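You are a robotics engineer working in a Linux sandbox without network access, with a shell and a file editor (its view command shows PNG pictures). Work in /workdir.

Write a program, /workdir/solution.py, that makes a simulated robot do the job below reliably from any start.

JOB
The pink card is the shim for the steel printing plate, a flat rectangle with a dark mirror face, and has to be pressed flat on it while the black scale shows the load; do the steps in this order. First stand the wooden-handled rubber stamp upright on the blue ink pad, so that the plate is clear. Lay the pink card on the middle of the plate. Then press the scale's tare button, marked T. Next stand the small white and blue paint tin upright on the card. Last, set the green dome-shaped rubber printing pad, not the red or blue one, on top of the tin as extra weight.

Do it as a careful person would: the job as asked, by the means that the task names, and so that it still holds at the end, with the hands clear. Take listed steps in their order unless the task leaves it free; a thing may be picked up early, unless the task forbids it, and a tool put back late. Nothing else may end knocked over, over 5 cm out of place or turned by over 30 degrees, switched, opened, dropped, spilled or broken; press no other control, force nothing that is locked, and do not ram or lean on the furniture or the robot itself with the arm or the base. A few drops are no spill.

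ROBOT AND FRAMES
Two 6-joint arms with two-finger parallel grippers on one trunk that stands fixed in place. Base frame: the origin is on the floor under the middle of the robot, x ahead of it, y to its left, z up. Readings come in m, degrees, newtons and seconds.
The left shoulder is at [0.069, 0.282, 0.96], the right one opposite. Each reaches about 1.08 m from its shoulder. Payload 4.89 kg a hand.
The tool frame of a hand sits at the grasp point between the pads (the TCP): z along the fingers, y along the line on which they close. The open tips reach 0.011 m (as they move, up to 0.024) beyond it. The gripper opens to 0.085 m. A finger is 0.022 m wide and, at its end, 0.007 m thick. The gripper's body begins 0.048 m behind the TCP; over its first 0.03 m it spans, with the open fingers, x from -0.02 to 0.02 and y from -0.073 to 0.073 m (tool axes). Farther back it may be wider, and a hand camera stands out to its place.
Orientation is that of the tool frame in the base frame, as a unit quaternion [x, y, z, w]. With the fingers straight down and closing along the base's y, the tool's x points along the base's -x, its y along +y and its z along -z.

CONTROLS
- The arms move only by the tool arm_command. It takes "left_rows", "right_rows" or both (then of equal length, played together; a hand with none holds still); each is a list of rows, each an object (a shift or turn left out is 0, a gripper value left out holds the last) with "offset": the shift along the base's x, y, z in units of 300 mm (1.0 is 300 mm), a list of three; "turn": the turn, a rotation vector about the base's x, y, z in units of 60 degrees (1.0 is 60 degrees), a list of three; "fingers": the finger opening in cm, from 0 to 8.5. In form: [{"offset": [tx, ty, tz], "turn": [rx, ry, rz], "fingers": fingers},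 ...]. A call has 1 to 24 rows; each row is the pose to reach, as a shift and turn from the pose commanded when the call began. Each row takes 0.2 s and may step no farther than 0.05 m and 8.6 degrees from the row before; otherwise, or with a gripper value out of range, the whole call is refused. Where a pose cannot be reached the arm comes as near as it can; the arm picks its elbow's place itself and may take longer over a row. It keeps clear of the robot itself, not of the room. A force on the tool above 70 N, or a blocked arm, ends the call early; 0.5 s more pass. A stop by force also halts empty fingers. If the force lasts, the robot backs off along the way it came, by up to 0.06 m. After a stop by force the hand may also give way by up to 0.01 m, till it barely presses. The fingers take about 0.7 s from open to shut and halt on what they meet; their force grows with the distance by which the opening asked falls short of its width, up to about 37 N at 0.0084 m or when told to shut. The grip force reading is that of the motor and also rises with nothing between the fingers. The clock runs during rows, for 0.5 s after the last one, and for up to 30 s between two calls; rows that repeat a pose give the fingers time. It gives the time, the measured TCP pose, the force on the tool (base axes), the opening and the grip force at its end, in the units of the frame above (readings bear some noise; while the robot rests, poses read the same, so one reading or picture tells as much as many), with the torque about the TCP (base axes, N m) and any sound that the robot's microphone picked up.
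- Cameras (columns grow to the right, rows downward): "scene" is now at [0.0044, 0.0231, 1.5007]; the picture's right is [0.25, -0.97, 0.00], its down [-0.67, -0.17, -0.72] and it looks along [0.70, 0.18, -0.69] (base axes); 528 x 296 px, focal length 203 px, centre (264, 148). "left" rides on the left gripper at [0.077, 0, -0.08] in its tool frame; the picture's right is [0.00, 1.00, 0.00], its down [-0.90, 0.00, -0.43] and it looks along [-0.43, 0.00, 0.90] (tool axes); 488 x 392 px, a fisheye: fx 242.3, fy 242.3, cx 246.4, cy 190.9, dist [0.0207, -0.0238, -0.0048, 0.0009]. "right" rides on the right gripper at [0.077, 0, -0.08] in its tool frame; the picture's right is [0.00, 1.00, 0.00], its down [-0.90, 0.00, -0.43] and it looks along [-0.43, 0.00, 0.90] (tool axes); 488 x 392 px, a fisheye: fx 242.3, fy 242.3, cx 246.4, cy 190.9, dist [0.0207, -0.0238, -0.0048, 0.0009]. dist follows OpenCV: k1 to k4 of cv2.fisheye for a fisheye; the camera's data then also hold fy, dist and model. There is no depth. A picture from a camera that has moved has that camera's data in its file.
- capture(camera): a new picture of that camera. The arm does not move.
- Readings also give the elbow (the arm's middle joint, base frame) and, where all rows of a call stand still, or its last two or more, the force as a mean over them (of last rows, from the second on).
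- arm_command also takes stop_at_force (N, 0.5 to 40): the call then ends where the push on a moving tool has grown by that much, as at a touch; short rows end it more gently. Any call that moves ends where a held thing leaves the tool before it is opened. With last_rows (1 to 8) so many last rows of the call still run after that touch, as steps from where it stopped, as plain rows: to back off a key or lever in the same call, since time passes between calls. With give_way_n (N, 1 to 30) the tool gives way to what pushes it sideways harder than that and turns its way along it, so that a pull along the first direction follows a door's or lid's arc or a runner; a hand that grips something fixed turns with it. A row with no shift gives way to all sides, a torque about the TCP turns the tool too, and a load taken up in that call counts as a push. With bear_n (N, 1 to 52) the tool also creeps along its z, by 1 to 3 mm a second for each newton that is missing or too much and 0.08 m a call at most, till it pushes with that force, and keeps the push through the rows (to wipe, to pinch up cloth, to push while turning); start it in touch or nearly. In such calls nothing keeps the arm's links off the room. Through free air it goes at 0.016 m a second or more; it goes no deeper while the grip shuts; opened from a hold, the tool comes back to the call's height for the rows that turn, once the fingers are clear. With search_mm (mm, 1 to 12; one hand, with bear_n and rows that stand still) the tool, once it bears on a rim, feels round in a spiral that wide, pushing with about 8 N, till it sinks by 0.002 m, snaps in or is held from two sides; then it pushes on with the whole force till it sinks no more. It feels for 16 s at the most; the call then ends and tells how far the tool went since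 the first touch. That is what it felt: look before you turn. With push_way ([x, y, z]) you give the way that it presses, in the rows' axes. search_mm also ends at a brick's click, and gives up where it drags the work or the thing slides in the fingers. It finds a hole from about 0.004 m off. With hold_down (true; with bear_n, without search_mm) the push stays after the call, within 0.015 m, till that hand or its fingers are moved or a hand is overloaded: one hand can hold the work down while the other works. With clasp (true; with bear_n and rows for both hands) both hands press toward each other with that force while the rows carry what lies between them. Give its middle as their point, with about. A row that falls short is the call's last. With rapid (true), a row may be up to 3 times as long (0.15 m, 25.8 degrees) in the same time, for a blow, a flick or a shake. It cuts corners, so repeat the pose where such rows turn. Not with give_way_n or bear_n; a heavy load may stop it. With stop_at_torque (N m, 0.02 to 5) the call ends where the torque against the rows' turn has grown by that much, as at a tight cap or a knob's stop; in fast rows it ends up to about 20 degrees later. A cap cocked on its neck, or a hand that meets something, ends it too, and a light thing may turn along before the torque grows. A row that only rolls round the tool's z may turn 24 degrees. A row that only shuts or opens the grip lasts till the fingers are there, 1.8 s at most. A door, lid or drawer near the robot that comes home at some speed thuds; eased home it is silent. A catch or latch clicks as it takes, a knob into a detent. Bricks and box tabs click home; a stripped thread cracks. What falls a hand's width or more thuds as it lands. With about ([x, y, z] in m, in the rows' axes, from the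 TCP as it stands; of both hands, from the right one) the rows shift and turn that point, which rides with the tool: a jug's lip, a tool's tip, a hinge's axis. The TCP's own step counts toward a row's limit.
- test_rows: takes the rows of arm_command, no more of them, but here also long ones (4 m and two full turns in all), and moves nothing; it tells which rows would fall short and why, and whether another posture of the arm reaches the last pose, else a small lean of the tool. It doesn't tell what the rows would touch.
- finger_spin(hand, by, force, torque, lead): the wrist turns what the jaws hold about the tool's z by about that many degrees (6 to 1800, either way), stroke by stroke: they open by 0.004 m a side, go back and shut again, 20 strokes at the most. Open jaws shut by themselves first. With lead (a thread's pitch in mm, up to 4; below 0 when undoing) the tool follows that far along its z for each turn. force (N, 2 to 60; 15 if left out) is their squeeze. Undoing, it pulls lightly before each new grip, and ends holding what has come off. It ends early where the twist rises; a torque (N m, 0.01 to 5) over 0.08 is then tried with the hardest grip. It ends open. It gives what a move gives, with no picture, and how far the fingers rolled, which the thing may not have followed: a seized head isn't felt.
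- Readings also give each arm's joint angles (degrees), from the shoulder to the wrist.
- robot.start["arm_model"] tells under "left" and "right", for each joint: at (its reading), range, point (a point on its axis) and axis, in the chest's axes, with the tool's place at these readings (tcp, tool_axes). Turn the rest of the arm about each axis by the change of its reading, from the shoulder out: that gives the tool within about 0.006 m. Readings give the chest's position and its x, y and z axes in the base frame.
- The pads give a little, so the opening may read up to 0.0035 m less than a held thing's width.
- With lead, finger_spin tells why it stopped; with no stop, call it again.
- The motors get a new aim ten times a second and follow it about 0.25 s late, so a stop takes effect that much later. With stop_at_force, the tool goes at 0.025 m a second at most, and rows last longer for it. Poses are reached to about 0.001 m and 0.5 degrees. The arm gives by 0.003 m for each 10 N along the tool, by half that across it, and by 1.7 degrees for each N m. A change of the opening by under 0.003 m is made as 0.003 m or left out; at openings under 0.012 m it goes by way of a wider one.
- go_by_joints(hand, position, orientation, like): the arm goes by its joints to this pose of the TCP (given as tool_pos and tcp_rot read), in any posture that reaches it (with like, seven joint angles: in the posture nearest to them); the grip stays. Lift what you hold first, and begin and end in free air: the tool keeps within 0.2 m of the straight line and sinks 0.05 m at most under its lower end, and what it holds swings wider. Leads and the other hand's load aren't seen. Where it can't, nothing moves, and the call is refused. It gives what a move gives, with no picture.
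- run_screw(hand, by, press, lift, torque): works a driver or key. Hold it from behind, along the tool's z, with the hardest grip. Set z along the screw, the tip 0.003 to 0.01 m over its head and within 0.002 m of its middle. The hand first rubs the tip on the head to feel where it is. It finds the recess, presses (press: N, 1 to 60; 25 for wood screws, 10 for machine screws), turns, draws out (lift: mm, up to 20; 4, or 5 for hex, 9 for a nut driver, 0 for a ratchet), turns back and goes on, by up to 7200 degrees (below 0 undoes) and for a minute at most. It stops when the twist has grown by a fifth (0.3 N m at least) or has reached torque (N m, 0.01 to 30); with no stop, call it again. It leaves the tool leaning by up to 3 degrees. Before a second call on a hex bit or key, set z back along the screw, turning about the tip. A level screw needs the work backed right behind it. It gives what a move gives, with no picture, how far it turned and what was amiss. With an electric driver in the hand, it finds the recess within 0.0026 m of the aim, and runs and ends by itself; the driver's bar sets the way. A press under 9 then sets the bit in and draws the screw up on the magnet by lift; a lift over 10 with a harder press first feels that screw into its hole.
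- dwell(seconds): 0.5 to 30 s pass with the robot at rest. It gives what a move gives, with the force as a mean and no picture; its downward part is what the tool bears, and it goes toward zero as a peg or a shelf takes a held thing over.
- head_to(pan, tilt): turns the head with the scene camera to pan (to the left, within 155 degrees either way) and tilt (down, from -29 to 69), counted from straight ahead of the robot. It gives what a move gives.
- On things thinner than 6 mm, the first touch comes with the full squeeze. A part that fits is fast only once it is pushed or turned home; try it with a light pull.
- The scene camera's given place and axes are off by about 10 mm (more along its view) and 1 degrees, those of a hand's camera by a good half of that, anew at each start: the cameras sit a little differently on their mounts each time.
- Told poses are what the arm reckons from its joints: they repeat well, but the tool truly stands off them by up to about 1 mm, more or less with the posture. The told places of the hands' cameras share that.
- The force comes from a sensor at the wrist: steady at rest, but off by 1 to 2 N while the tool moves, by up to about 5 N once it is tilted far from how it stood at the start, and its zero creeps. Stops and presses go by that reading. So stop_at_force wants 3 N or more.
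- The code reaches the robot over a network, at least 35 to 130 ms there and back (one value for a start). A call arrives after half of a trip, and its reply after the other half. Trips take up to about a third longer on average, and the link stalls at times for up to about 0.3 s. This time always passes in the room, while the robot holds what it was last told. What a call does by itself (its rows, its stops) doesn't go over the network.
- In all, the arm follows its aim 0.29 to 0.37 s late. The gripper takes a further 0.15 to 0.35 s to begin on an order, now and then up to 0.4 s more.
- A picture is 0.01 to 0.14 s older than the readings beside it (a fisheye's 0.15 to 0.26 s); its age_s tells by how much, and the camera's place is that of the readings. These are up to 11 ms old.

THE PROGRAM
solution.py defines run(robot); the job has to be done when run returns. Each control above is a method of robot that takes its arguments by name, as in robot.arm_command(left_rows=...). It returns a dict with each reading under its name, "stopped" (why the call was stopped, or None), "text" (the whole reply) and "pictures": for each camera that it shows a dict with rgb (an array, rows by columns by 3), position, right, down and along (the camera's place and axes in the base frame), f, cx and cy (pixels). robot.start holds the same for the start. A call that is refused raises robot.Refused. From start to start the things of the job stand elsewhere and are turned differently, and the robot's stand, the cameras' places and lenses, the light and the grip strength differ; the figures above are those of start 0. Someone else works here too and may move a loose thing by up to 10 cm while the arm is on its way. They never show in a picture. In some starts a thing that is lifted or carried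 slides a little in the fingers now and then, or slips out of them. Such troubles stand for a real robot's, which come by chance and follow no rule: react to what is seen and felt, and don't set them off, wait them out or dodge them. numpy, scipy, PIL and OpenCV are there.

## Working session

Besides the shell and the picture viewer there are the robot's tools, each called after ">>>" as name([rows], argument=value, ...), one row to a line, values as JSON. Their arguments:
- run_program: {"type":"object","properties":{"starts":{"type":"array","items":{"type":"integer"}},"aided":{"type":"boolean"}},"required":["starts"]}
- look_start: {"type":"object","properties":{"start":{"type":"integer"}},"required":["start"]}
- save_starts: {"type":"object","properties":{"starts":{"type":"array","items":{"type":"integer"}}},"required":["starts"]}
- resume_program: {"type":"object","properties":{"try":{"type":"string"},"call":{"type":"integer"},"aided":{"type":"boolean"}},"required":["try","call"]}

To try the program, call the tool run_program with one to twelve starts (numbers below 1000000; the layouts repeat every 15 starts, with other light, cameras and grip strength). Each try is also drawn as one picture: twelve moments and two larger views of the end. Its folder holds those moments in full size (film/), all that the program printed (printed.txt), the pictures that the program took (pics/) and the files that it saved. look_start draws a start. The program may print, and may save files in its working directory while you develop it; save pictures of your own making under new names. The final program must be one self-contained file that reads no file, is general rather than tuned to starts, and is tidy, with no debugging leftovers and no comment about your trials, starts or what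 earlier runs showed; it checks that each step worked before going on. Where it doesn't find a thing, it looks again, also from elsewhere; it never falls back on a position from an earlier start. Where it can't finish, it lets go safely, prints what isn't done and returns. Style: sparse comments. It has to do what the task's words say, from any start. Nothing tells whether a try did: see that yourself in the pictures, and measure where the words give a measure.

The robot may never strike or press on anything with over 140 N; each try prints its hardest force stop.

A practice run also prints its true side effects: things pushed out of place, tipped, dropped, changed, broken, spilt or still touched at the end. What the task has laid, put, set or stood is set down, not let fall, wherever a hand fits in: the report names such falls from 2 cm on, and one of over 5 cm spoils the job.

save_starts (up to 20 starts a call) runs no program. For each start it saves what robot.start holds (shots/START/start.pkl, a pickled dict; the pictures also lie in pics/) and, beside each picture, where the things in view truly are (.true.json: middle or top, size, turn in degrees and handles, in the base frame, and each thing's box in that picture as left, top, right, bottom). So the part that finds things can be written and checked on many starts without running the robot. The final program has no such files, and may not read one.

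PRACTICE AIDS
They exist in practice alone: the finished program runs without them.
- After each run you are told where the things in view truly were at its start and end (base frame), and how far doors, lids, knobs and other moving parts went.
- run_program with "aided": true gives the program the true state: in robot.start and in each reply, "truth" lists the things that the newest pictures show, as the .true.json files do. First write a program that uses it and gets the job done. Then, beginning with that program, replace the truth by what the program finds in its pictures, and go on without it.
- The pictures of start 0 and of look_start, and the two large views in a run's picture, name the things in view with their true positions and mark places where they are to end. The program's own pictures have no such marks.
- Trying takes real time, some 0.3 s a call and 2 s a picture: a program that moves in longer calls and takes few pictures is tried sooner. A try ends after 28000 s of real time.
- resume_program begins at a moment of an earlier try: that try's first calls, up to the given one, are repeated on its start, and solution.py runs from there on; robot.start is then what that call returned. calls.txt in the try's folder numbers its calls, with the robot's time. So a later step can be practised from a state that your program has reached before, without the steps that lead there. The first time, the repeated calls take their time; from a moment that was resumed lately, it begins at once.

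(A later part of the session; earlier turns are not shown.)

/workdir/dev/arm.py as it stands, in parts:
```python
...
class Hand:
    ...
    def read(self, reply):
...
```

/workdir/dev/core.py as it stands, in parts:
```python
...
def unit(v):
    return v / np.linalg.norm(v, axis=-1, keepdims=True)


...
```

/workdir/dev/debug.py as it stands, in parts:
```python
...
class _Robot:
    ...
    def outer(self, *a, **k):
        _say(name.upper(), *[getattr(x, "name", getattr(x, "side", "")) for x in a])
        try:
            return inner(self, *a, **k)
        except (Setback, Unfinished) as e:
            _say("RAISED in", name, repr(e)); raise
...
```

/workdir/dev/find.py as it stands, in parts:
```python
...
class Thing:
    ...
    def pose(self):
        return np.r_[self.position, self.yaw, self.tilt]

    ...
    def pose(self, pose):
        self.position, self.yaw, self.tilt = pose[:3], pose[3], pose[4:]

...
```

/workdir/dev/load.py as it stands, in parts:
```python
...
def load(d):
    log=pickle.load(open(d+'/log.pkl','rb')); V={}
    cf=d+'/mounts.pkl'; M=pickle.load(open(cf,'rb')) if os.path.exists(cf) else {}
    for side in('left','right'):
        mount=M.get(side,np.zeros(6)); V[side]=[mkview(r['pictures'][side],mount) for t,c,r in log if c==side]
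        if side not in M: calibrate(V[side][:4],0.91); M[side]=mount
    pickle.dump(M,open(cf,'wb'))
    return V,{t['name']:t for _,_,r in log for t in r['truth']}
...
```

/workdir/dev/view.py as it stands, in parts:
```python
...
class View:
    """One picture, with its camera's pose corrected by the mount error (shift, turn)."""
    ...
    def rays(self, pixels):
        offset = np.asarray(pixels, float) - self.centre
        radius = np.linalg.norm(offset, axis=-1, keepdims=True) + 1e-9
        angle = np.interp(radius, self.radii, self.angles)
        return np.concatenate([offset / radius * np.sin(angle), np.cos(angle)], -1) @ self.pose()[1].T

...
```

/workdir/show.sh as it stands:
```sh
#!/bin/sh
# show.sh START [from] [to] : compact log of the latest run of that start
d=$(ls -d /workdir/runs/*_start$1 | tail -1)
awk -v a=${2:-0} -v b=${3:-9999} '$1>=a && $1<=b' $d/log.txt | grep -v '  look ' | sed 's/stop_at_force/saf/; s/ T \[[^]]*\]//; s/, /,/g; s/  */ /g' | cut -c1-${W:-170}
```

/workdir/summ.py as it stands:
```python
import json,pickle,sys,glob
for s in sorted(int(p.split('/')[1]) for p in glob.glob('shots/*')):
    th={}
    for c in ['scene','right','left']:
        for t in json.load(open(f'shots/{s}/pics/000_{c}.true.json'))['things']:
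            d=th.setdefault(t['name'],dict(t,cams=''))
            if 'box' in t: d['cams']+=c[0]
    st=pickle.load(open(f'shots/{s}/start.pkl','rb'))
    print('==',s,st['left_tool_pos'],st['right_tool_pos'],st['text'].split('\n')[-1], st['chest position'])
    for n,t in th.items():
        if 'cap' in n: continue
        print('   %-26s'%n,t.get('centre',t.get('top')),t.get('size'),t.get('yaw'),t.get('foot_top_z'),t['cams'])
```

```bash
cd /workdir && W=150 ./show.sh 68 | grep -v "SEE .* True" | sed -n 1,140p | cut -c1-130 | awk 'NR>20'
```

```text
 46 74.7 cmd right 3 {} [0.7699,-0.3601,1.0778] F [-0.5,0.0,0.4] op 0.085 0.1 
 48 75.8 PICK stamp ink pad
 49 78.3 cmd right 3 {} [0.7701,-0.3598,1.0779] F [-0.7,0.5,-0.1] op 0.0651 0.0 
 50 83.5 cmd right 22 {} [0.6229,0.0316,1.0754] F [-0.1,-1.0,-0.4] op 0.0651 0.1 
 51 84.5 cmd right 1 {} [0.6232,0.0305,1.0699] F [0.1,-0.1,0.1] op 0.0651 0.1 
 54 86.8 cmd right 1 {} [0.6225,0.0314,1.0496] F [0.4,-0.4,-0.3] op 0.0651 0.0 
 55 89.6 cmd right 10 {'saf': 5} [0.6229,0.0315,1.0003] F [-0.3,-0.7,-0.7] op 0.0651 0.1 
 58 93.2 cmd right 3 {} [0.6229,0.0314,1.0005] F [-0.2,-0.8,0.0] op 0.0312 26.4 
 58 93.2 PUT right ink pad
 59 94.6 cmd right 2 {} [0.6229,0.031,1.0437] F [-0.1,-0.5,-1.6] op 0.0312 24.6 
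 60 100.1 cmd right 24 {} [0.7845,-0.3698,1.0345] F [0.7,0.4,-0.4] op 0.0312 25.9 
 61 101.2 cmd right 2 {} [0.7987,-0.4061,1.0345] F [-0.1,0.8,-0.8] op 0.0312 26.5 
 63 102.4 HELD stamp true-TCP [ 0. -0. -0.024] tilt 0
 64 105.2 cmd right 9 {'saf': 4.5} [0.7989,-0.4062,0.9932] F [0.6,-0.2,0.1] op 0.0312 26.2 
 65 107.2 cmd right 13 {'saf': 4.5} [0.799,-0.4063,0.9868] F [0.5,0.4,1.7] op 0.0312 26.7 STOP stopped in row 7 (right hand): the 
 66 109.1 cmd right 3 {} [0.799,-0.4064,0.9869] F [0.3,0.5,1.3] op 0.0651 0.1 
 67 110.7 cmd right 4 {} [0.7988,-0.4062,1.0571] F [0.2,0.5,0.1] op 0.0651 0.0 
 67 110.7 FIND stamp
 69 111.8 LAY_CARD
 69 111.8 SLIDE 
 70 114.8 cmd right 3 {} [0.7987,-0.4062,1.0568] F [0.6,0.8,0.3] op 0.085 0.1 
 71 119.3 cmd right 19 {} [0.5385,-0.1838,1.0154] F [0.2,-0.2,-1.1] op 0.085 0.1 
 74 124.6 cmd right 8 {'saf': 5} [0.5395,-0.1846,0.937] F [0.8,0.4,-0.5] op 0.085 0.0 
 77 127.1 cmd right 2 {'saf': 3} [0.5407,-0.1842,0.9291] F [0.4,-0.1,0.7] op 0.085 0.0 
 78 129.0 cmd right 8 {'saf': 3} [0.5395,-0.1837,0.9232] F [0.0,0.1,1.3] op 0.085 0.0 STOP stopped in row 7 (right hand): the forc
 79 134.6 cmd right 24 {'bear_n': 9} [0.3672,-0.1617,0.9226] F [3.3,-0.2,8.4] op 0.0862 1.2 
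 80 136.1 cmd right 4 {'bear_n': 9} [0.3304,-0.1574,0.9228] F [3.9,0.2,8.2] op 0.0862 0.7 
 81 137.8 cmd right 5 {} [0.3284,-0.1579,1.019] F [-0.4,-0.9,-1.3] op 0.085 0.0 
 81 137.8 FIND card
 83 138.9 LAY_CARD
 83 138.9 SLIDE 
 84 141.8 cmd right 4 {} [0.356,-0.1531,1.0148] F [0.0,0.3,-0.1] op 0.085 0.1 
 87 147.0 cmd right 8 {'saf': 5} [0.3564,-0.1529,0.9377] F [0.5,-0.4,0.5] op 0.085 0.2 
 90 149.6 cmd right 2 {'saf': 3} [0.3554,-0.1531,0.9283] F [0.2,0.3,-0.3] op 0.085 0.1 
 91 151.4 cmd right 8 {'saf': 3} [0.3559,-0.1532,0.9232] F [0.4,-0.2,0.5] op 0.085 0.2 STOP stopped in row 6 (right hand): the for
 92 153.7 cmd right 8 {'bear_n': 9} [0.3319,-0.1565,0.9226] F [3.9,0.9,8.9] op 0.0862 1.4 
 93 155.5 cmd right 5 {} [0.3302,-0.1571,1.0198] F [0.0,0.7,-0.6] op 0.085 0.0 
 93 155.5 FIND card
 95 156.6 LAY_CARD
 95 156.6 PINCH left
 96 162.5 cmd right 24 {} [0.4163,-0.6012,1.1701] F [-0.5,-0.2,-0.6] op 0.085 0.1 
 97 163.5 cmd right 1 {} [0.4206,-0.6198,1.1702] F [1.0,0.9,-0.2] op 0.085 0.0 
 98 165.6 cmd left 3 {} [0.42,0.6195,1.1704] F [1.1,0.0,0.2] op 0.03 0.1 
 99 171.2 cmd left 24 {} [0.3246,0.1795,1.0772] F [-0.6,1.7,-0.3] op 0.03 0.1 
100 175.1 cmd left 16 {} [0.2592,-0.1265,1.0087] F [-1.4,2.4,-1.4] op 0.03 0.0 
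101 176.1 cmd left 1 {} [0.2594,-0.1277,1.0047] F [-1.6,1.4,-1.5] op 0.03 0.0 
104 179.4 cmd left 6 {} [0.234,-0.1173,0.915] F [-3.9,2.0,-2.4] op 0.03 0.0 
105 181.9 cmd left 9 {'saf': 5} [0.2755,-0.1344,0.9156] F [-4.1,2.8,-2.3] op 0.03 0.0 
106 183.7 cmd left 3 {} [0.2755,-0.1344,0.9156] F [-4.0,3.0,-2.4] op 0.0133 0.1 
107 186.4 cmd left 10 {} [0.2831,-0.1368,0.9596] F [-3.3,2.9,-3.0] op 0.0133 0.0 
108 188.3 cmd left 3 {} [0.2831,-0.1368,0.9596] F [-3.6,2.9,-3.2] op 0.0023 25.1 
108 188.3 LAY left scale
109 189.6 cmd left 2 {} [0.2833,-0.1366,1.0021] F [-4.0,2.1,-2.5] op 0.0023 25.1 
110 194.1 cmd left 19 {} [0.5982,0.031,1.081] F [-2.7,2.6,-1.1] op 0.0023 25.1 
111 195.6 cmd left 4 {'saf': 8} [0.5973,0.0311,1.0631] F [-2.0,2.5,-0.8] op 0.0023 25.3 
113 196.7 HELD card true-TCP [ 0.044 -0.002 -0.052] tilt 50
114 200.7 cmd left 13 {'saf': 3} [0.5978,0.0317,1.0377] F [-1.9,2.6,-0.5] op 0.0023 25.0 
115 201.6 cmd left 1 {} [0.6017,0.0314,1.0405] F [-2.2,3.9,-2.2] op 0.0023 25.2 
116 203.2 cmd left 3 {} [0.6017,0.0315,1.0405] F [-2.0,3.1,-1.8] op 0.0129 0.0 
117 207.1 cmd left 16 {} [0.5673,0.0307,0.9749] F [-2.1,2.8,-1.7] op 0.0351 0.1 
118 209.8 cmd left 10 {} [0.5398,0.0311,0.9754] F [-2.0,3.2,-1.6] op 0.0351 0.1 
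119 211.6 cmd left 5 {} [0.5395,0.0309,1.0653] F [-2.3,3.2,-2.3] op 0.0351 0.2 
119 211.6 FIND card
121 212.7 FIND scale
123 214.0 TARE
124 216.7 cmd left 3 {} [0.5395,0.0309,1.0651] F [-2.5,3.2,-2.1] op 0.0 24.0 
125 222.2 cmd left 24 {} [0.5195,-0.0164,1.0319] F [-0.4,0.8,-0.3] op 0.0 24.4 
126 223.7 cmd left 4 {} [0.5153,-0.0238,1.0256] F [0.7,0.4,-0.2] op 0.0 24.3 
129 228.8 cmd left 14 {'saf': 4} [0.516,-0.0242,0.9601] F [-0.1,-0.7,0.0] op 0.0 24.0 
130 231.1 cmd left 8 {'saf': 4} [0.5158,-0.0241,0.9531] F [0.4,0.5,1.5] op 0.0 20.5 STOP stopped in row 8 (left hand): the force o
131 232.8 cmd left 4 {} [0.5159,-0.0241,1.0235] F [0.6,0.2,-0.3] op 0.0 24.3 
133 233.9 STAND tin card
133 233.9 PICK tin card
134 236.7 cmd left 3 {} [0.5159,-0.0242,1.0234] F [0.9,0.4,-0.8] op 0.085 0.1 
135 242.4 cmd left 24 {} [0.7451,0.2897,1.051] F [0.3,0.0,-0.2] op 0.085 0.1 
136 244.7 cmd left 8 {} [0.8239,0.3978,1.0306] F [0.3,0.3,0.1] op 0.085 0.0 
137 245.7 cmd left 1 {} [0.825,0.3972,1.0254] F [0.1,0.1,0.1] op 0.085 0.0 
140 247.9 cmd left 1 {} [0.826,0.3981,1.0051] F [0.3,0.2,0.4] op 0.085 0.1 
141 250.8 cmd left 11 {'saf': 5} [0.8259,0.398,0.9548] F [0.1,0.1,0.1] op 0.085 0.0 
144 253.9 cmd left 3 {} [0.8258,0.398,0.9549] F [1.0,0.2,0.7] op 0.0737 31.1 
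144 253.9 PUT left card
145 256.6 cmd left 7 {} [0.8262,0.3976,1.1117] F [0.5,0.1,-2.9] op 0.0737 30.9 
146 262.2 cmd left 24 {} [0.6407,0.1265,1.0285] F [0.4,0.2,-3.5] op 0.0733 30.9 
147 263.9 cmd left 5 {} [0.6288,0.0312,1.0287] F [-0.2,1.1,-3.1] op 0.0733 31.0 
149 265.0 HELD tin true-TCP [-0.001 0.001 -0.01 ] tilt 0
150 267.6 cmd left 8 {'saf': 4.5} [0.6288,0.0302,0.9901] F [-0.4,0.9,-3.1] op 0.0733 30.8 
151 269.5 cmd left 12 {'saf': 4.5} [0.629,0.0304,0.9858] F [0.3,0.1,-1.7] op 0.0733 31.0 STOP stopped in row 6 (left hand): the fo
152 271.3 cmd left 3 {} [0.6289,0.0304,0.9858] F [0.6,0.1,0.9] op 0.0846 0.1 
153 272.8 cmd left 4 {} [0.6284,0.0305,1.0559] F [0.0,0.2,0.3] op 0.0846 0.1 
153 272.8 FIND tin
155 273.9 STAND green pad tin
155 273.9 PICK green pad tin
156 279.9 cmd left 22 {} [0.5462,0.4001,1.0172] F [-0.1,-0.7,0.3] op 0.0846 0.1 
157 280.9 cmd left 1 {} [0.5461,0.401,1.0108] F [-0.1,0.1,-0.3] op 0.0846 0.0 
160 283.3 cmd left 1 {} [0.5466,0.4,0.9911] F [-0.6,0.8,0.0] op 0.0846 0.1 
161 286.2 cmd left 11 {'saf': 5} [0.5469,0.3998,0.9417] F [0.6,0.6,0.5] op 0.0846 0.1 
164 289.5 cmd left 3 {} [0.5469,0.3998,0.9422] F [-0.7,0.7,3.3] op 0.0511 28.2 
164 289.5 PUT left tin
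165 291.1 cmd left 2 {} [0.5467,0.3999,0.9851] F [-0.2,-0.2,-1.5] op 0.0511 27.6 
166 296.6 cmd left 24 {} [0.6292,0.0299,1.0878] F [0.0,0.1,-1.1] op 0.0511 27.5 
168 297.8 HELD green pad true-TCP [-0. -0. -0.004] tilt 0
168 297.8 SEE tin False [0.629 0.0305 0.9395] -14.9 err [ 0. -0.5] 0.0 true [0.629 0.031 0.976] tilt 0 0.0s
169 299.8 cmd left 5 {} [0.692,0.0462,1.0884] F [-0.6,-0.2,-1.1] op 0.0511 28.1 
171 300.9 HELD green pad true-TCP [-0.001 -0. -0.004] tilt 0
172 303.1 cmd left 5 {} [0.6298,0.0299,1.088] F [0.4,0.2,-0.9] op 0.0511 27.8 
173 305.5 cmd left 8 {'saf': 4.5} [0.6291,0.0303,1.0491] F [-0.5,0.7,-0.5] op 0.0511 28.0 
174 307.4 cmd left 12 {'saf': 4.5} [0.6291,0.0307,1.0442] F [-0.6,0.1,0.8] op 0.0511 27.6 STOP stopped in row 7 (left hand): the f
175 309.4 cmd left 3 {} [0.629,0.0307,1.0442] F [-0.7,0.3,0.2] op 0.085 0.1 
176 310.9 cmd left 4 {} [0.6294,0.0305,1.1143] F [-0.5,0.5,0.1] op 0.085 0.1 
176 310.9 FIND green pad
178 312.0 FIND stamp
179 317.9 cmd left 24 {} [0.4788,0.4536,1.1564] F [0.2,-0.1,-0.2] op 0.085 0.0 
180 320.4 cmd left 9 {} [0.42,0.6205,1.1692] F [-0.2,-0.1,-0.2] op 0.085 0.1 
181 326.3 cmd right 24 {} [0.6719,-0.3969,1.1813] F [0.6,0.2,0.1] op 0.085 0.0 STOP stopped in row 21 (right hand): the arm was bl
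182 329.5 cmd right 12 {} [0.8,-0.407,1.1632] F [-0.1,0.4,0.4] op 0.085 0.1 
185 333.0 cmd right 2 {} [0.7973,-0.4061,1.1743] F [1.2,0.1,0.0] op 0.085 0.0 STOP stopped in row 2 (right hand): the arm was bloc
```

View /workdir/runs/012_start68/film.png

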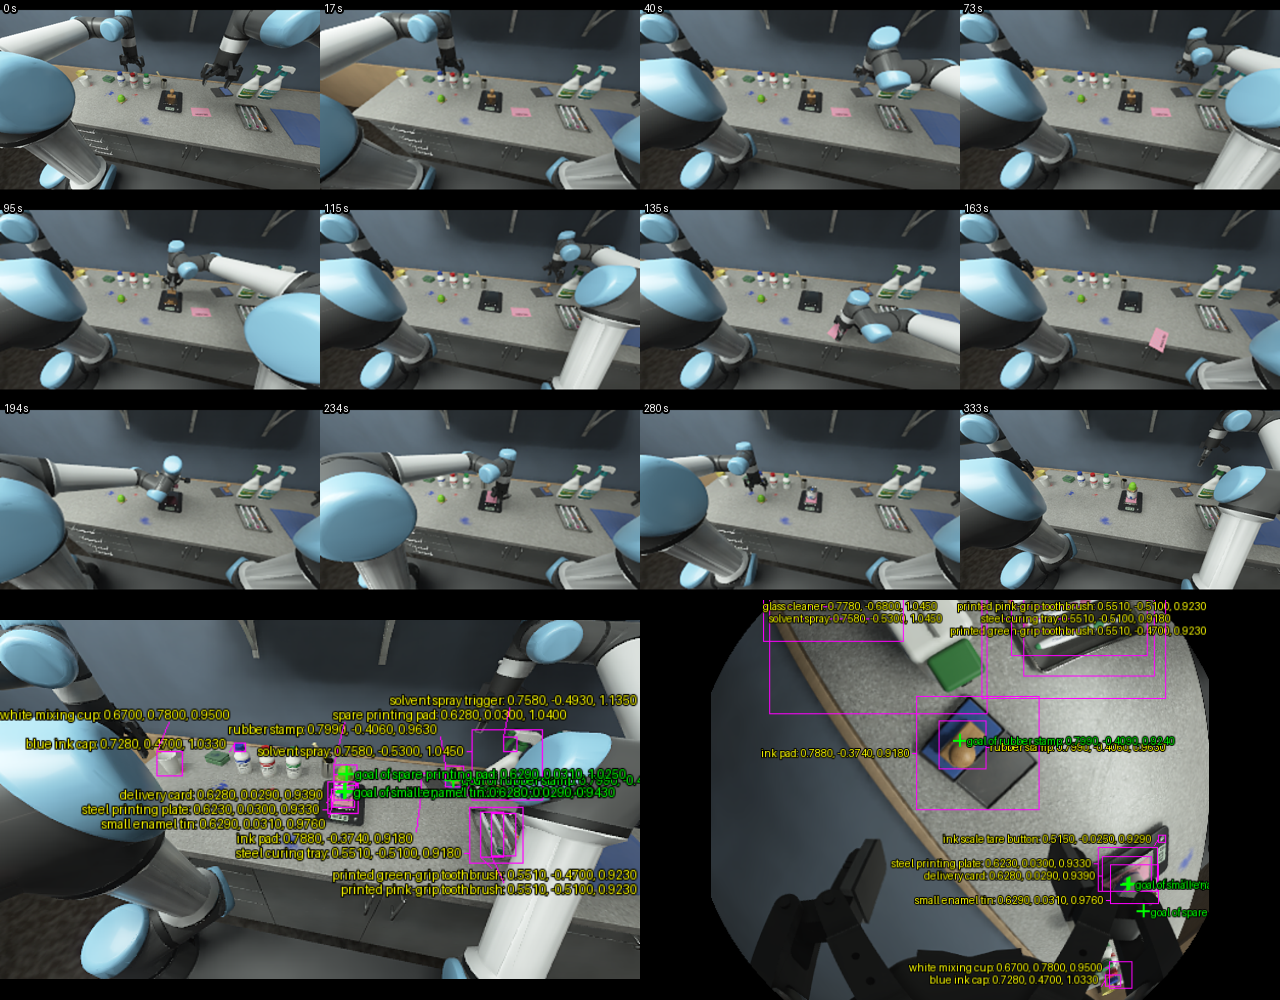

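```bash
cd /workdir && grep -il shelf -r shots/*/ runs/012_start68 2>/dev/null | head -5; tail -12 runs/012_start68/calls.txt | cut -c1-250; grep -h "arm was bl" runs/012_start68/log.txt | cut -c1-400; grep -l "arm was bl" runs/*/log.txt; ls runs/012_start68 runs/012_start68/film | head -40; cat dev/kin.py
```

```text
174 307.4 s arm_command
175 309.4 s arm_command
176 310.9 s arm_command
177 312.0 s dwell
178 312.1 s capture
179 317.9 s arm_command
180 320.4 s arm_command
181 326.3 s arm_command
182 329.5 s arm_command
183 330.6 s dwell
184 330.8 s capture
185 333.0 s arm_command
181 326.3   cmd right 24 {} [0.6719, -0.3969, 1.1813] F [0.6, 0.2, 0.1] T [0.0, 0.09, -0.02] op 0.085 0.0 STOP stopped in row 21 (right hand): the arm was blocked (hand on something outside); the commanded pose is now the measured one
185 333.0   cmd right 2 {} [0.7973, -0.4061, 1.1743] F [1.2, 0.1, 0.0] T [-0.01, 0.16, -0.01] op 0.085 0.0 STOP stopped in row 2 (right hand): the arm was blocked (forearm on something outside); the commanded pose is now the measured one
runs/012_start68/log.txt
runs/012_start68:
calls.txt
film
film.png
log.pkl
log.txt
pics
printed.txt
solution.py

runs/012_start68/film:
00_0s.png
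01_17s.png
02_40s.png
03_73s.png
04_95s.png
05_115s.png
06_135s.png
07_163s.png
08_194s.png
09_234s.png
10_280s.png
11_333s.png
import numpy as np,pickle
from scipy.spatial.transform import Rotation as Rot
from scipy.optimize import least_squares
st=pickle.load(open('/workdir/shots/0/start.pkl','rb'))
M=st['arm_model']; chest=np.array(st['chest position'])
def fk(side,q):
    m=M[side]; R=np.eye(3); t=np.zeros(3); pts=[]
    for i in range(7):
        p=np.array(m['point'][i]); a=np.array(m['axis'][i])
        pts.append(R@p+t+chest)
        Ri=Rot.from_rotvec(a*np.radians(q[i]-m['at'][i])).as_matrix()
        t=R@(p-Ri@p)+t; R=R@Ri
    return R@np.array(m['tcp'])+t+chest, R@np.array(m['tool_axes']).T, np.array(pts)
def ik(side,p,R,q0):
    def f(x):
        P,Q,_=fk(side,np.insert(x,2,0)); return np.r_[P-p,0.3*Rot.from_matrix(Q@R.T).as_rotvec()]
    r=least_squares(f,np.delete(q0,2),x_scale=30); return np.insert(r.x,2,0),np.linalg.norm(r.fun)
def pinchR(psi,tilt,sgn):
    z=np.array([np.cos(np.radians(tilt))*np.cos(np.radians(psi)),np.cos(np.radians(tilt))*np.sin(np.radians(psi)),-np.sin(np.radians(tilt))])
    x=sgn*np.array([-np.sin(np.radians(psi)),np.cos(np.radians(psi)),0]); return np.c_[x,np.cross(z,x),z]
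if __name__=='__main__':
    np.set_printoptions(precision=2,suppress=True,linewidth=200)
    for side in('right','left'):
      for edge in(0.30,0.40):
        for y in (-0.25,-0.1):
          for psi in (0,-30):
            q=np.array(M[side]['at'],float); s=''
            for tilt in(90,60,45,30,20,10):
                q,e=ik(side,np.array([edge-0.025,y,0.912]),pinchR(psi,tilt,-1),q)
                if tilt in(30,10): s+=' | t%d q %s w1 %s'%(tilt,np.delete(q,2).round(0).astype(int),fk(side,q)[2][4])+(' ERR' if e>1e-3 else '')
            print(side,edge,y,psi,s)
```

```bash
cd /workdir && W=150 ./show.sh 85 | awk '/PINCH/{f=1} f' | head -48 | cut -c1-140
```

```text
 81 133.3 PINCH left
 82 139.2 cmd right 23 {} [0.4197,-0.6201,1.1701] F [0.3,0.4,0.0] op 0.0852 0.0 
 83 141.1 cmd left 3 {} [0.4201,0.6198,1.1703] F [0.3,0.3,-0.2] op 0.0303 0.2 
 84 146.7 cmd left 24 {} [0.3816,0.1702,1.0792] F [1.0,0.7,-2.0] op 0.0303 0.1 
 85 150.8 cmd left 17 {} [0.354,-0.1628,1.009] F [1.8,-0.3,-3.2] op 0.0303 0.1 
 86 151.8 cmd left 1 {} [0.3542,-0.1623,1.0046] F [2.2,-0.5,-3.2] op 0.0303 0.1 
 88 152.8 SEE card True [ 0.4302 -0.1907 0.91 ] -20.3 err [0.2 1.3] -0.3 true [ 0.43 -0.192 0.911] tilt 0 0.1s
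 89 154.9 cmd left 6 {} [0.3275,-0.153,0.9155] F [3.5,-1.3,-5.4] op 0.0303 0.0 
 90 157.7 cmd left 10 {'saf': 5} [0.3709,-0.1682,0.9148] F [3.2,-1.0,-5.4] op 0.0303 0.1 
 91 159.4 cmd left 3 {} [0.371,-0.1681,0.9149] F [3.1,-1.5,-5.4] op 0.0132 0.1 
 92 162.1 cmd left 10 {} [0.3775,-0.1723,0.9606] F [3.2,-1.5,-5.6] op 0.0132 0.0 
 93 163.8 cmd left 3 {} [0.3775,-0.1723,0.9606] F [3.2,-1.2,-5.9] op 0.0 24.1 
 94 165.7 cmd left 3 {} [0.3775,-0.1723,0.9606] F [3.4,-1.4,-5.9] op 0.03 0.1 
 94 165.7 RAISED in pinch Setback('the fingers did not close on the card')
 94 165.7 RAISED in lay_card Setback('the fingers did not close on the card')
 94 165.7 LET_GO
 95 167.2 cmd left 4 {} [0.378,-0.1721,1.0398] F [3.2,-1.3,-5.8] op 0.03 0.0 
 95 167.2 FIND card
 97 168.3 SEE card True [ 0.4879 -0.1897 0.91 ] -20.5 err [-0.1 1.3] -0.5 true [ 0.488 -0.191 0.911] tilt 0 0.1s
 97 168.3 LAY_CARD
 97 168.3 SLIDE 
 98 171.6 cmd left 3 {} [0.378,-0.1721,1.0398] F [3.3,-1.4,-5.6] op 0.0852 0.0 
 99 177.2 cmd left 24 {} [0.4366,-0.1815,1.0257] F [0.3,2.2,0.7] op 0.0852 0.0 
100 181.9 cmd left 20 {} [0.4876,-0.1899,1.0129] F [0.2,0.6,0.1] op 0.0852 0.2 
102 182.9 SEE card True [ 0.4864 -0.192 0.91 ] -20.4 err [-1.6 -1. ] -0.4 true [ 0.488 -0.191 0.911] tilt 0 0.1s
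103 186.9 cmd left 8 {'saf': 5} [0.487,-0.1923,0.9378] F [0.7,0.5,-0.1] op 0.0852 0.0 
105 187.9 SEE card True [ 0.4865 -0.1926 0.91 ] -20.1 err [-1.5 -1.6] -0.1 true [ 0.488 -0.191 0.911] tilt 0 0.1s
106 189.3 cmd left 2 {'saf': 3} [0.4863,-0.192,0.9279] F [0.3,0.3,0.2] op 0.0852 0.1 
107 191.1 cmd left 7 {'saf': 3} [0.4863,-0.1923,0.9232] F [0.4,0.4,0.9] op 0.0852 0.2 STOP stopped in row 6 (left hand): the force on the to
108 196.6 cmd left 24 {'bear_n': 9} [0.4374,-0.1889,0.9224] F [3.0,1.3,7.5] op 0.0861 3.0 
109 198.1 cmd left 4 {'bear_n': 9} [0.4269,-0.1872,0.9224] F [3.5,-0.1,9.0] op 0.0861 2.8 
110 199.8 cmd left 5 {} [0.4245,-0.1866,1.018] F [0.2,0.6,-0.6] op 0.0852 0.1 
110 199.8 FIND card
112 200.9 SEE card True [ 0.4283 -0.1872 0.91 ] -19.9 err [-1.7 -1.2] 0.1 true [ 0.43 -0.186 0.911] tilt 0 0.1s
112 200.9 LAY_CARD
112 200.9 PINCH left
113 203.5 cmd left 3 {} [0.4245,-0.1866,1.0178] F [-0.3,0.3,-0.6] op 0.03 0.1 
114 209.1 cmd left 24 {} [0.3803,-0.1697,1.0098] F [1.0,1.2,-0.4] op 0.03 0.2 
115 212.6 cmd left 14 {} [0.3518,-0.1592,1.0059] F [2.6,-1.2,-3.3] op 0.03 0.0 
117 213.7 SEE card True [ 0.4295 -0.1847 0.91 ] -20.0 err [-0.5 1.3] -0.0 true [ 0.43 -0.186 0.911] tilt 0 0.1s
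118 215.8 cmd left 6 {} [0.3274,-0.1483,0.9155] F [3.0,-1.2,-4.8] op 0.03 0.1 
119 218.3 cmd left 9 {'saf': 5} [0.3696,-0.1623,0.9142] F [3.1,-0.9,-5.1] op 0.03 0.1 
120 220.0 cmd left 3 {} [0.3696,-0.1623,0.9142] F [3.0,-1.0,-5.1] op 0.0129 0.0 
121 222.7 cmd left 10 {} [0.3776,-0.1658,0.9607] F [3.1,-1.3,-5.3] op 0.0129 0.1 
122 224.4 cmd left 3 {} [0.3776,-0.1659,0.9608] F [3.2,-1.3,-5.6] op 0.0024 26.9 
122 224.4 LAY left scale
123 225.7 cmd left 2 {} [0.3775,-0.166,1.0014] F [3.3,-1.5,-6.1] op 0.0024 27.4 
124 230.7 cmd left 20 {} [0.6231,0.1115,1.0815] F [1.9,-1.8,-3.4] op 0.0024 27.4 
```

```bash
cd /workdir && cat > solution.py <<'E'
import numpy as np, pickle
from scipy.spatial.transform import Rotation as Rot
def run(robot):
    out=[]
    for pan in (-25,20):
        robot.head_to(pan=pan,tilt=12)
        out.append(robot.capture(camera='scene')['pictures']['scene'])
    for side,s in (('right',-1),('left',1)):
        for p in ((0.45,0.3*s,1.30),(0.45,0.15*s,1.2)):
            try:
                robot.go_by_joints(hand=side,position=list(p),orientation=(Rot.from_euler('ZY',[0,95],degrees=True)*Rot.from_euler('z',180,degrees=True)).as_quat().tolist())
            except robot.Refused as e:
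                print(e); continue
            robot.dwell(seconds=0.5)
            out.append(robot.capture(camera=side)['pictures'][side])
        break
    pickle.dump(out,open('sh.pkl','wb'))
E
python3 summ.py 2>/dev/null | cut -c1-200 | head -20
```

```text
== 0 [0.5508, 0.3183, 1.1557] [0.3819, -0.068, 1.2106] head pan, tilt: [14.3, 43.6] [0.0001, -0.0001, 0.9602]
   rubber stamp               [0.65, 0.133, 0.977] [0.062, 0.032, 0.078] 90.0 [0.938, 1.016] srl
   stamp pad                  [0.908, -0.267, 0.924] [0.096, 0.058] 42.0 None 
   delivery card              [0.683, -0.071, 0.911] [0.127, 0.076, 0.002] 162.0 [0.91, 0.912] srl
   steel printing plate       [0.65, 0.133, 0.933] [0.1, 0.15, 0.01] 90.0 [0.928, 0.938] srl
   ink scale tare button      [0.542, 0.078, 0.929] None None None rl
   small enamel tin           [0.55, 0.39, 0.946] [0.074, 0.074, 0.072] 72.0 [0.91, 0.982] srl
   spare printing pad         [0.47, 0.274, 0.938] [0.058, 0.058, 0.056] -123.0 [0.91, 0.966] srl
   ink scale                  [0.628, 0.133, 0.919] [0.17, 0.22, 0.018] -90.0 [0.91, 0.928] srl
   red ink bottle             [0.828, 0.36, 0.974] [0.062, 0.062, 0.128] -82.0 [0.91, 1.038] sl
   thinner bottle             [0.838, 0.25, 0.974] [0.062, 0.062, 0.128] -96.0 [0.91, 1.038] srl
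   blue ink bottle            [0.828, 0.47, 0.974] [0.062, 0.062, 0.128] -90.0 [0.91, 1.038] srl
   stirring stick             [0.868, 0.13, 0.988] [0.014, 0.014, 0.162] 90.0 [0.914, 1.062] srl
   stick pot                  [0.868, 0.11, 0.947] [0.052, 0.052, 0.075] 90.0 [0.91, 0.985] srl
== 1 [0.4904, 0.2715, 1.2124] [0.4597, -0.117, 1.1945] head pan, tilt: [6.4, 45.1] [0.0001, 0.0, 0.9599]
   rubber stamp               [0.6, 0.072, 0.977] [0.062, 0.032, 0.078] 90.0 [0.938, 1.016] srl
   stamp pad                  [0.835, -0.334, 0.924] [0.096, 0.058] 68.0 None 
   delivery card              [0.463, -0.266, 0.911] [0.127, 0.076, 0.002] 150.0 [0.91, 0.912] srl
   steel printing plate       [0.6, 0.072, 0.933] [0.1, 0.15, 0.01] 90.0 [0.928, 0.938] srl
   ink scale tare button      [0.492, 0.017, 0.929] None None None rl
```

>>> run_program(starts=[68], aided=true)

```text
start 68: the program ran to its end; ended at 12 s after 10 calls; force stops 0; side effects: none; picture: runs/013_start68/film.png
truly, at the start (base frame, m): rubber stamp middle [0.623, 0.03, 0.977], turned 90.0 degrees; stamp pad top [0.799, -0.409, 0.924], turned 17.0 degrees; delivery card middle [0.538, -0.185, 0.911], turned 98.0 degrees; steel printing plate middle [0.623, 0.03, 0.933], turned 90.0 degrees; ink scale tare button middle [0.515, -0.025, 0.929], slid to -0.0 (shut 0.0, open 0.002); small enamel tin middle [0.825, 0.398, 0.946], turned 99.0 degrees; spare printing pad middle [0.546, 0.399, 0.938], turned -25.0 degrees; thinner cap middle [0.738, 0.25, 1.033], turned -96.0 degrees; red ink cap middle [0.728, 0.36, 1.033], turned -82.0 degrees; thinner bottle middle [0.738, 0.25, 0.974], turned -96.0 degrees; red ink bottle middle [0.728, 0.36, 0.974], turned -82.0 degrees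; blue ink cap middle [0.728, 0.47, 1.033], turned -90.0 degrees; stirring stick middle [0.768, 0.13, 0.988], turned 90.0 degrees; blue ink bottle middle [0.728, 0.47, 0.974], turned -90.0 degrees; stick pot middle [0.768, 0.11, 0.947], turned 90.0 degrees; ink scale middle [0.601, 0.03, 0.919], turned -90.0 degrees
truly, at the end (base frame, m): rubber stamp middle [0.623, 0.03, 0.977], turned 90.0 degrees; stamp pad top [0.799, -0.409, 0.924], turned 17.0 degrees; delivery card middle [0.538, -0.185, 0.911], turned 98.0 degrees; steel printing plate middle [0.623, 0.03, 0.933], turned 90.0 degrees; ink scale tare button middle [0.515, -0.025, 0.929], slid to -0.0 (shut 0.0, open 0.002); small enamel tin middle [0.825, 0.398, 0.946], turned 99.0 degrees; spare printing pad middle [0.546, 0.399, 0.938], turned -25.0 degrees; thinner cap middle [0.738, 0.25, 1.033], turned -96.0 degrees; red ink cap middle [0.728, 0.36, 1.033], turned -82.0 degrees; thinner bottle middle [0.738, 0.25, 0.974], turned -96.0 degrees; red ink bottle middle [0.728, 0.36, 0.974], turned -82.0 degrees; blue ink cap middle [0.728, 0.47, 1.033], turned -90.0 degrees; stirring stick middle [0.768, 0.13, 0.988], turned 90.0 degrees; blue ink bottle middle [0.728, 0.47, 0.974], turned -90.0 degrees; stick pot middle [0.768, 0.11, 0.947], turned 90.0 degrees; ink scale middle [0.601, 0.03, 0.919], turned -90.0 degrees
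truly, parts that move: ink scale tare button slides from 0 (shut) to 2 (open) mm: -0 at the start, -0 to -0 on the way, -0 at the end
```

```bash
cd /workdir && python3 - <<'E'
import pickle,cv2,numpy as np
P=pickle.load(open('runs/013_start68/sh.pkl','rb'))
for p in P: print(p['position'],p['along'],p['rgb'].shape)
a=np.hstack([p['rgb'] for p in P[:2]]); b=np.hstack([p['rgb'] for p in P[2:]])
b=np.pad(b,((0,0),(0,a.shape[1]-b.shape[1]),(0,0)))
im=np.vstack([a,b])[:,:,::-1]
cv2.imwrite('v/a.png',(255*(im/255.)**0.7).astype(np.uint8))
E
```

```text
[ 0.0119 -0.0457  1.5575] [ 0.8859 -0.4143 -0.2087] (296, 528, 3)
[0.0155 0.037  1.5575] [ 0.9188  0.335  -0.2087] (296, 528, 3)
[ 0.378  -0.3001  1.3832] [ 0.8633  0.004  -0.5046] (392, 488, 3)
[ 0.3775 -0.1497  1.2838] [ 0.8621  0.0022 -0.5068] (392, 488, 3)
```

View /workdir/v/a.png

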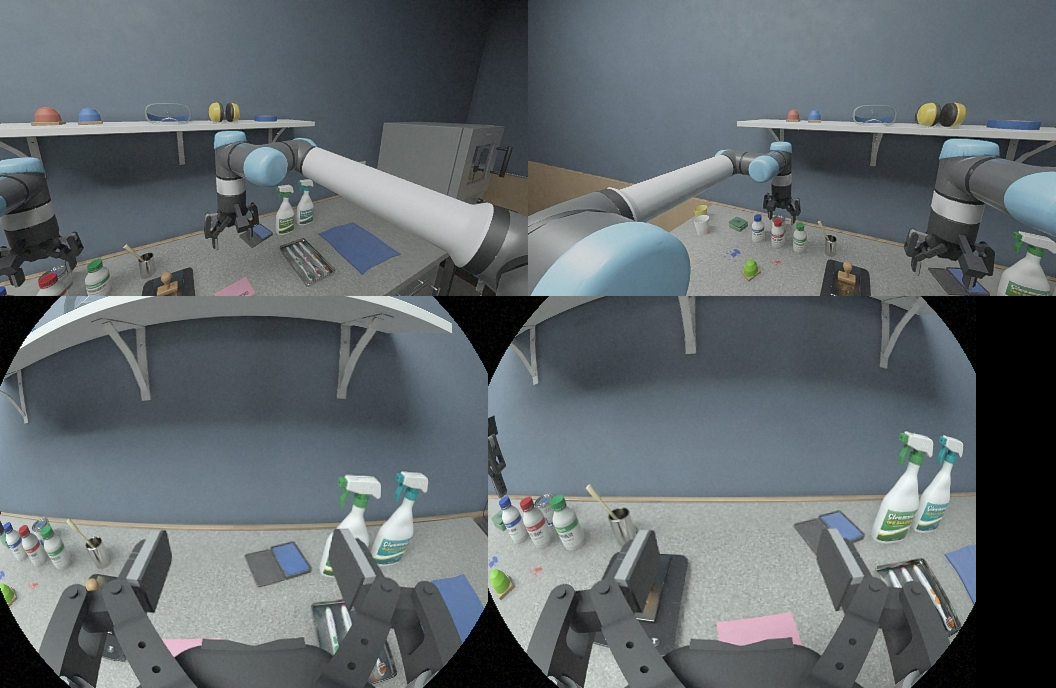

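```bash
cd /workdir && cat > /tmp/t.py <<'E'
exec(open('/workdir/dev/load.py').read())
P=pickle.load(open('runs/013_start68/sh.pkl','rb'))
def ray(i,uv):
    p=P[i]
    if i<2:
        d=np.array(p['right'])*(uv[0]-p['cx'])/p['f']+np.array(p['down'])*(uv[1]-p['cy'])/p['f']+np.array(p['along']); return np.array(p['position']),unit(d)
    v=View(p,np.zeros(6),np.ones(3,np.float32),[]); return v.pose()[0],v.rays(uv)
def tri(*rs):
    A=sum(np.eye(3)-np.outer(d,d) for o,d in rs); b=sum((np.eye(3)-np.outer(d,d))@o for o,d in rs); return np.linalg.solve(A,b)
print('bracket foot mid',tri(ray(2,(146,400-296)),ray(3,(691-488,353-296)),ray(0,(181,164))))
print('bracket foot right',tri(ray(2,(343,398-296)),ray(3,(884-488,367-296))))
print('bracket foot left',tri(ray(2,(26,421-296)),ray(3,(535-488,384-296))))
print('shelf corner',tri(ray(2,(452,332-296)),ray(0,(316,127))))
for name,uv in (('front low',(250,2)),('front low',(400,16)),('front low',(120,8)),('bracket tip',(92,26)),('strut top',(106,27)),('strut mid',(133,58)),('back',(240,21))):
    o,d=ray(2,uv); print(name,[ (o+d*(z-o[2])/d[2]).round(3) for z in (1.48,1.5)], (o+d*(0.95-o[0])/d[0]).round(3))
for uv in ((100,135),(100,126),(200,130),(200,123)):
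    o,d=ray(0,uv); print(uv,[(o+d*(x-o[0])/d[0]).round(3) for x in (0.65,0.7,0.75)])
im=np.vstack([cv2.resize(P[2]['rgb'][:130],None,fx=2,fy=2),cv2.resize(P[0]['rgb'][90:180,:488],None,fx=2,fy=2)])
cv2.imwrite('v/a.png',im[:,:,::-1])
E
python3 /tmp/t.py
```

```text
bracket foot mid [ 0.9734 -0.0406  1.2944]
bracket foot right [ 0.9596 -0.5375  1.2993]
bracket foot left [0.9731 0.4548 1.2979]
shelf corner [ 0.6823 -0.6247  1.4795]
front low [array([ 0.76 , -0.305,  1.48 ]), array([ 0.838, -0.306,  1.5  ])] [ 0.95  -0.307  1.528]
front low [array([ 0.698, -0.515,  1.48 ]), array([ 0.764, -0.56 ,  1.5  ])] [ 0.95  -0.685  1.556]
front low [array([ 0.694, -0.132,  1.48 ]), array([ 0.76 , -0.097,  1.5  ])] [0.95  0.004 1.558]
bracket tip [array([ 0.751, -0.046,  1.48 ]), array([0.828, 0.007, 1.5  ])] [0.95  0.09  1.532]
strut top [array([ 0.795, -0.049,  1.48 ]), array([0.881, 0.003, 1.5  ])] [0.95  0.045 1.516]
strut mid [array([1.989, 0.466, 1.48 ]), array([2.322, 0.624, 1.5  ])] [ 0.95  -0.028  1.418]
back [array([ 0.943, -0.285,  1.48 ]), array([ 1.059, -0.282,  1.5  ])] [ 0.95  -0.285  1.481]
(100, 135) [array([0.65 , 0.157, 1.489]), array([0.7  , 0.173, 1.484]), array([0.75 , 0.189, 1.479])]
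(100, 126) [array([0.65 , 0.153, 1.514]), array([0.7  , 0.169, 1.511]), array([0.75 , 0.185, 1.507])]
(200, 130) [array([ 0.65 , -0.106,  1.491]), array([ 0.7  , -0.11 ,  1.486]), array([ 0.75 , -0.115,  1.48 ])]
(200, 123) [array([ 0.65 , -0.107,  1.514]), array([ 0.7  , -0.112,  1.511]), array([ 0.75 , -0.117,  1.507])]
```

View /workdir/v/a.png

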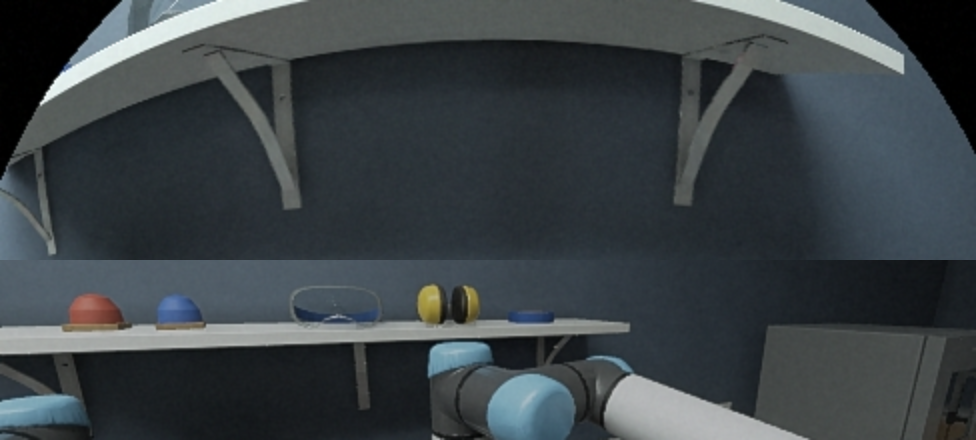

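```bash
cd /workdir && cat >> /tmp/t.py <<'E'
print()
for y,pts in ((-0.040,((210,57),(235,88),(256,122),(273,160),(283,200))),(-0.535,((752,68),(728,100),(708,138),(696,175)))):
  for uv in pts:
    o,d=ray(2,np.array(uv)/2); print((o+d*(y-o[1])/d[1]).round(3))
E
python3 /tmp/t.py | tail -10; python3 summ.py | grep -E "==|stamp pad|tin|spare|spray  |steel printing" | cut -c1-62 | paste - - - - - | sed 's/  */ /g; s/small enamel//; s/spare printing//; s/steel printing//' | cut -c1-260 | head -3; python3 - <<'E'
import json,glob
for s in range(15):
    T={}
    for f in glob.glob(f'/workdir/shots/{s}/pics/*.true.json')+glob.glob(f'/workdir/shots/{s}/*.true.json'):
        d=json.load(open(f)); d=d if isinstance(d,list) else d.get('things',d)
        for t in d: T[t['name']]=t.get('centre',t.get('top'))
    g=lambda n: [round(x,2) for x in T[n][:2]] if n in T and T[n] else None
    print(s,'plate',g('steel printing plate'),'felt',g('stamp pad'),'tin',g('small enamel tin'),'pad',g('spare printing pad'),'card',g('delivery card'),'red',g('red ink bottle'),'spray',g('solvent spray'))
E
```

```text
[ 0.805 -0.04   1.48 ]
[ 0.853 -0.04   1.449]
[ 0.898 -0.04   1.41 ]
[ 0.934 -0.04   1.361]
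[ 0.951 -0.04   1.309]
[ 0.809 -0.535  1.461]
[ 0.858 -0.535  1.429]
[ 0.903 -0.535  1.385]
[ 0.929 -0.535  1.339]
== 0 [0.5508, 0.3183, 1.1557] [0.3819, -0.068, 1.2106] head pa	 stamp pad [0.908, -0.267, 0.924] [0.096, 0	  plate [0.65, 0.133, 0.933] [0.1, 0.15,	  tin [0.55, 0.39, 0.946] [0.074, 0.07	  pad [0.47, 0.274, 0.938] [0.058, 0.0
== 1 [0.4904, 0.2715, 1.2124] [0.4597, -0.117, 1.1945] head pa	 stamp pad [0.835, -0.334, 0.924] [0.096, 0	  plate [0.6, 0.072, 0.933] [0.1, 0.15, 	  tin [0.658, 0.233, 0.946] [0.074, 0.	  pad [0.495, 0.351, 0.938] [0.058, 0.
== 2 [0.4563, 0.5852, 1.176] [0.4736, 0.0263, 1.1583] head pan	 stamp pad [0.588, 0.047, 0.924] [0.096, 0.	  plate [0.6, 0.231, 0.933] [0.1, 0.15, 	  tin [0.5, 0.492, 0.946] [0.074, 0.07	  pad [0.613, 0.638, 0.938] [0.058, 0.
0 plate [0.65, 0.13] felt [0.91, -0.27] tin [0.55, 0.39] pad [0.47, 0.27] card [0.68, -0.07] red [0.83, 0.36] spray None
1 plate [0.6, 0.07] felt [0.83, -0.33] tin [0.66, 0.23] pad [0.49, 0.35] card [0.46, -0.27] red [0.78, 0.36] spray None
2 plate [0.6, 0.23] felt [0.59, 0.05] tin [0.5, 0.49] pad [0.61, 0.64] card [0.46, -0.12] red None spray None
3 plate [0.6, 0.16] felt [0.79, -0.28] tin [0.68, 0.41] pad [0.39, 0.4] card [0.41, -0.04] red [0.78, 0.36] spray None
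4 plate [0.65, 0.13] felt [0.87, -0.19] tin [0.46, 0.45] pad [0.58, 0.53] card [0.54, -0.06] red [0.83, 0.31] spray None
5 plate [0.6, 0.1] felt [0.87, -0.07] tin [0.64, 0.47] pad [0.52, 0.51] card [0.47, -0.1] red [0.78, 0.31] spray None
6 plate [0.6, 0.11] felt [0.58, -0.06] tin [0.62, 0.41] pad [0.4, 0.51] card [0.41, -0.19] red [0.78, 0.36] spray None
7 plate [0.62, 0.03] felt [0.6, -0.19] tin [0.6, 0.42] pad [0.42, 0.15] card [0.36, -0.25] red [0.73, 0.36] spray None
8 plate [0.62, 0.03] felt [0.8, -0.41] tin [0.82, 0.4] pad [0.55, 0.4] card [0.54, -0.18] red [0.73, 0.36] spray None
9 plate [0.55, 0.07] felt [0.67, -0.21] tin [0.6, 0.37] pad [0.36, 0.24] card [0.37, -0.12] red None spray None
10 plate [0.65, 0.11] felt [0.72, -0.29] tin [0.65, 0.39] pad [0.45, 0.24] card [0.48, -0.26] red [0.83, 0.31] spray None
11 plate [0.6, 0.13] felt [0.76, -0.13] tin [0.44, 0.47] pad [0.54, 0.52] card [0.45, -0.24] red [0.78, 0.36] spray None
12 plate [0.55, -0.02] felt [0.5, -0.24] tin [0.57, 0.23] pad [0.33, 0.01] card [0.36, -0.32] red [0.73, 0.36] spray None
13 plate [0.65, 0.14] felt [0.64, -0.1] tin [0.54, 0.52] pad [0.58, 0.34] card [0.48, -0.06] red [0.83, 0.36] spray None
14 plate [0.6, 0.09] felt [0.71, -0.28] tin [0.67, 0.41] pad [0.41, 0.09] card [0.55, -0.27] red [0.78, 0.36] spray None
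```

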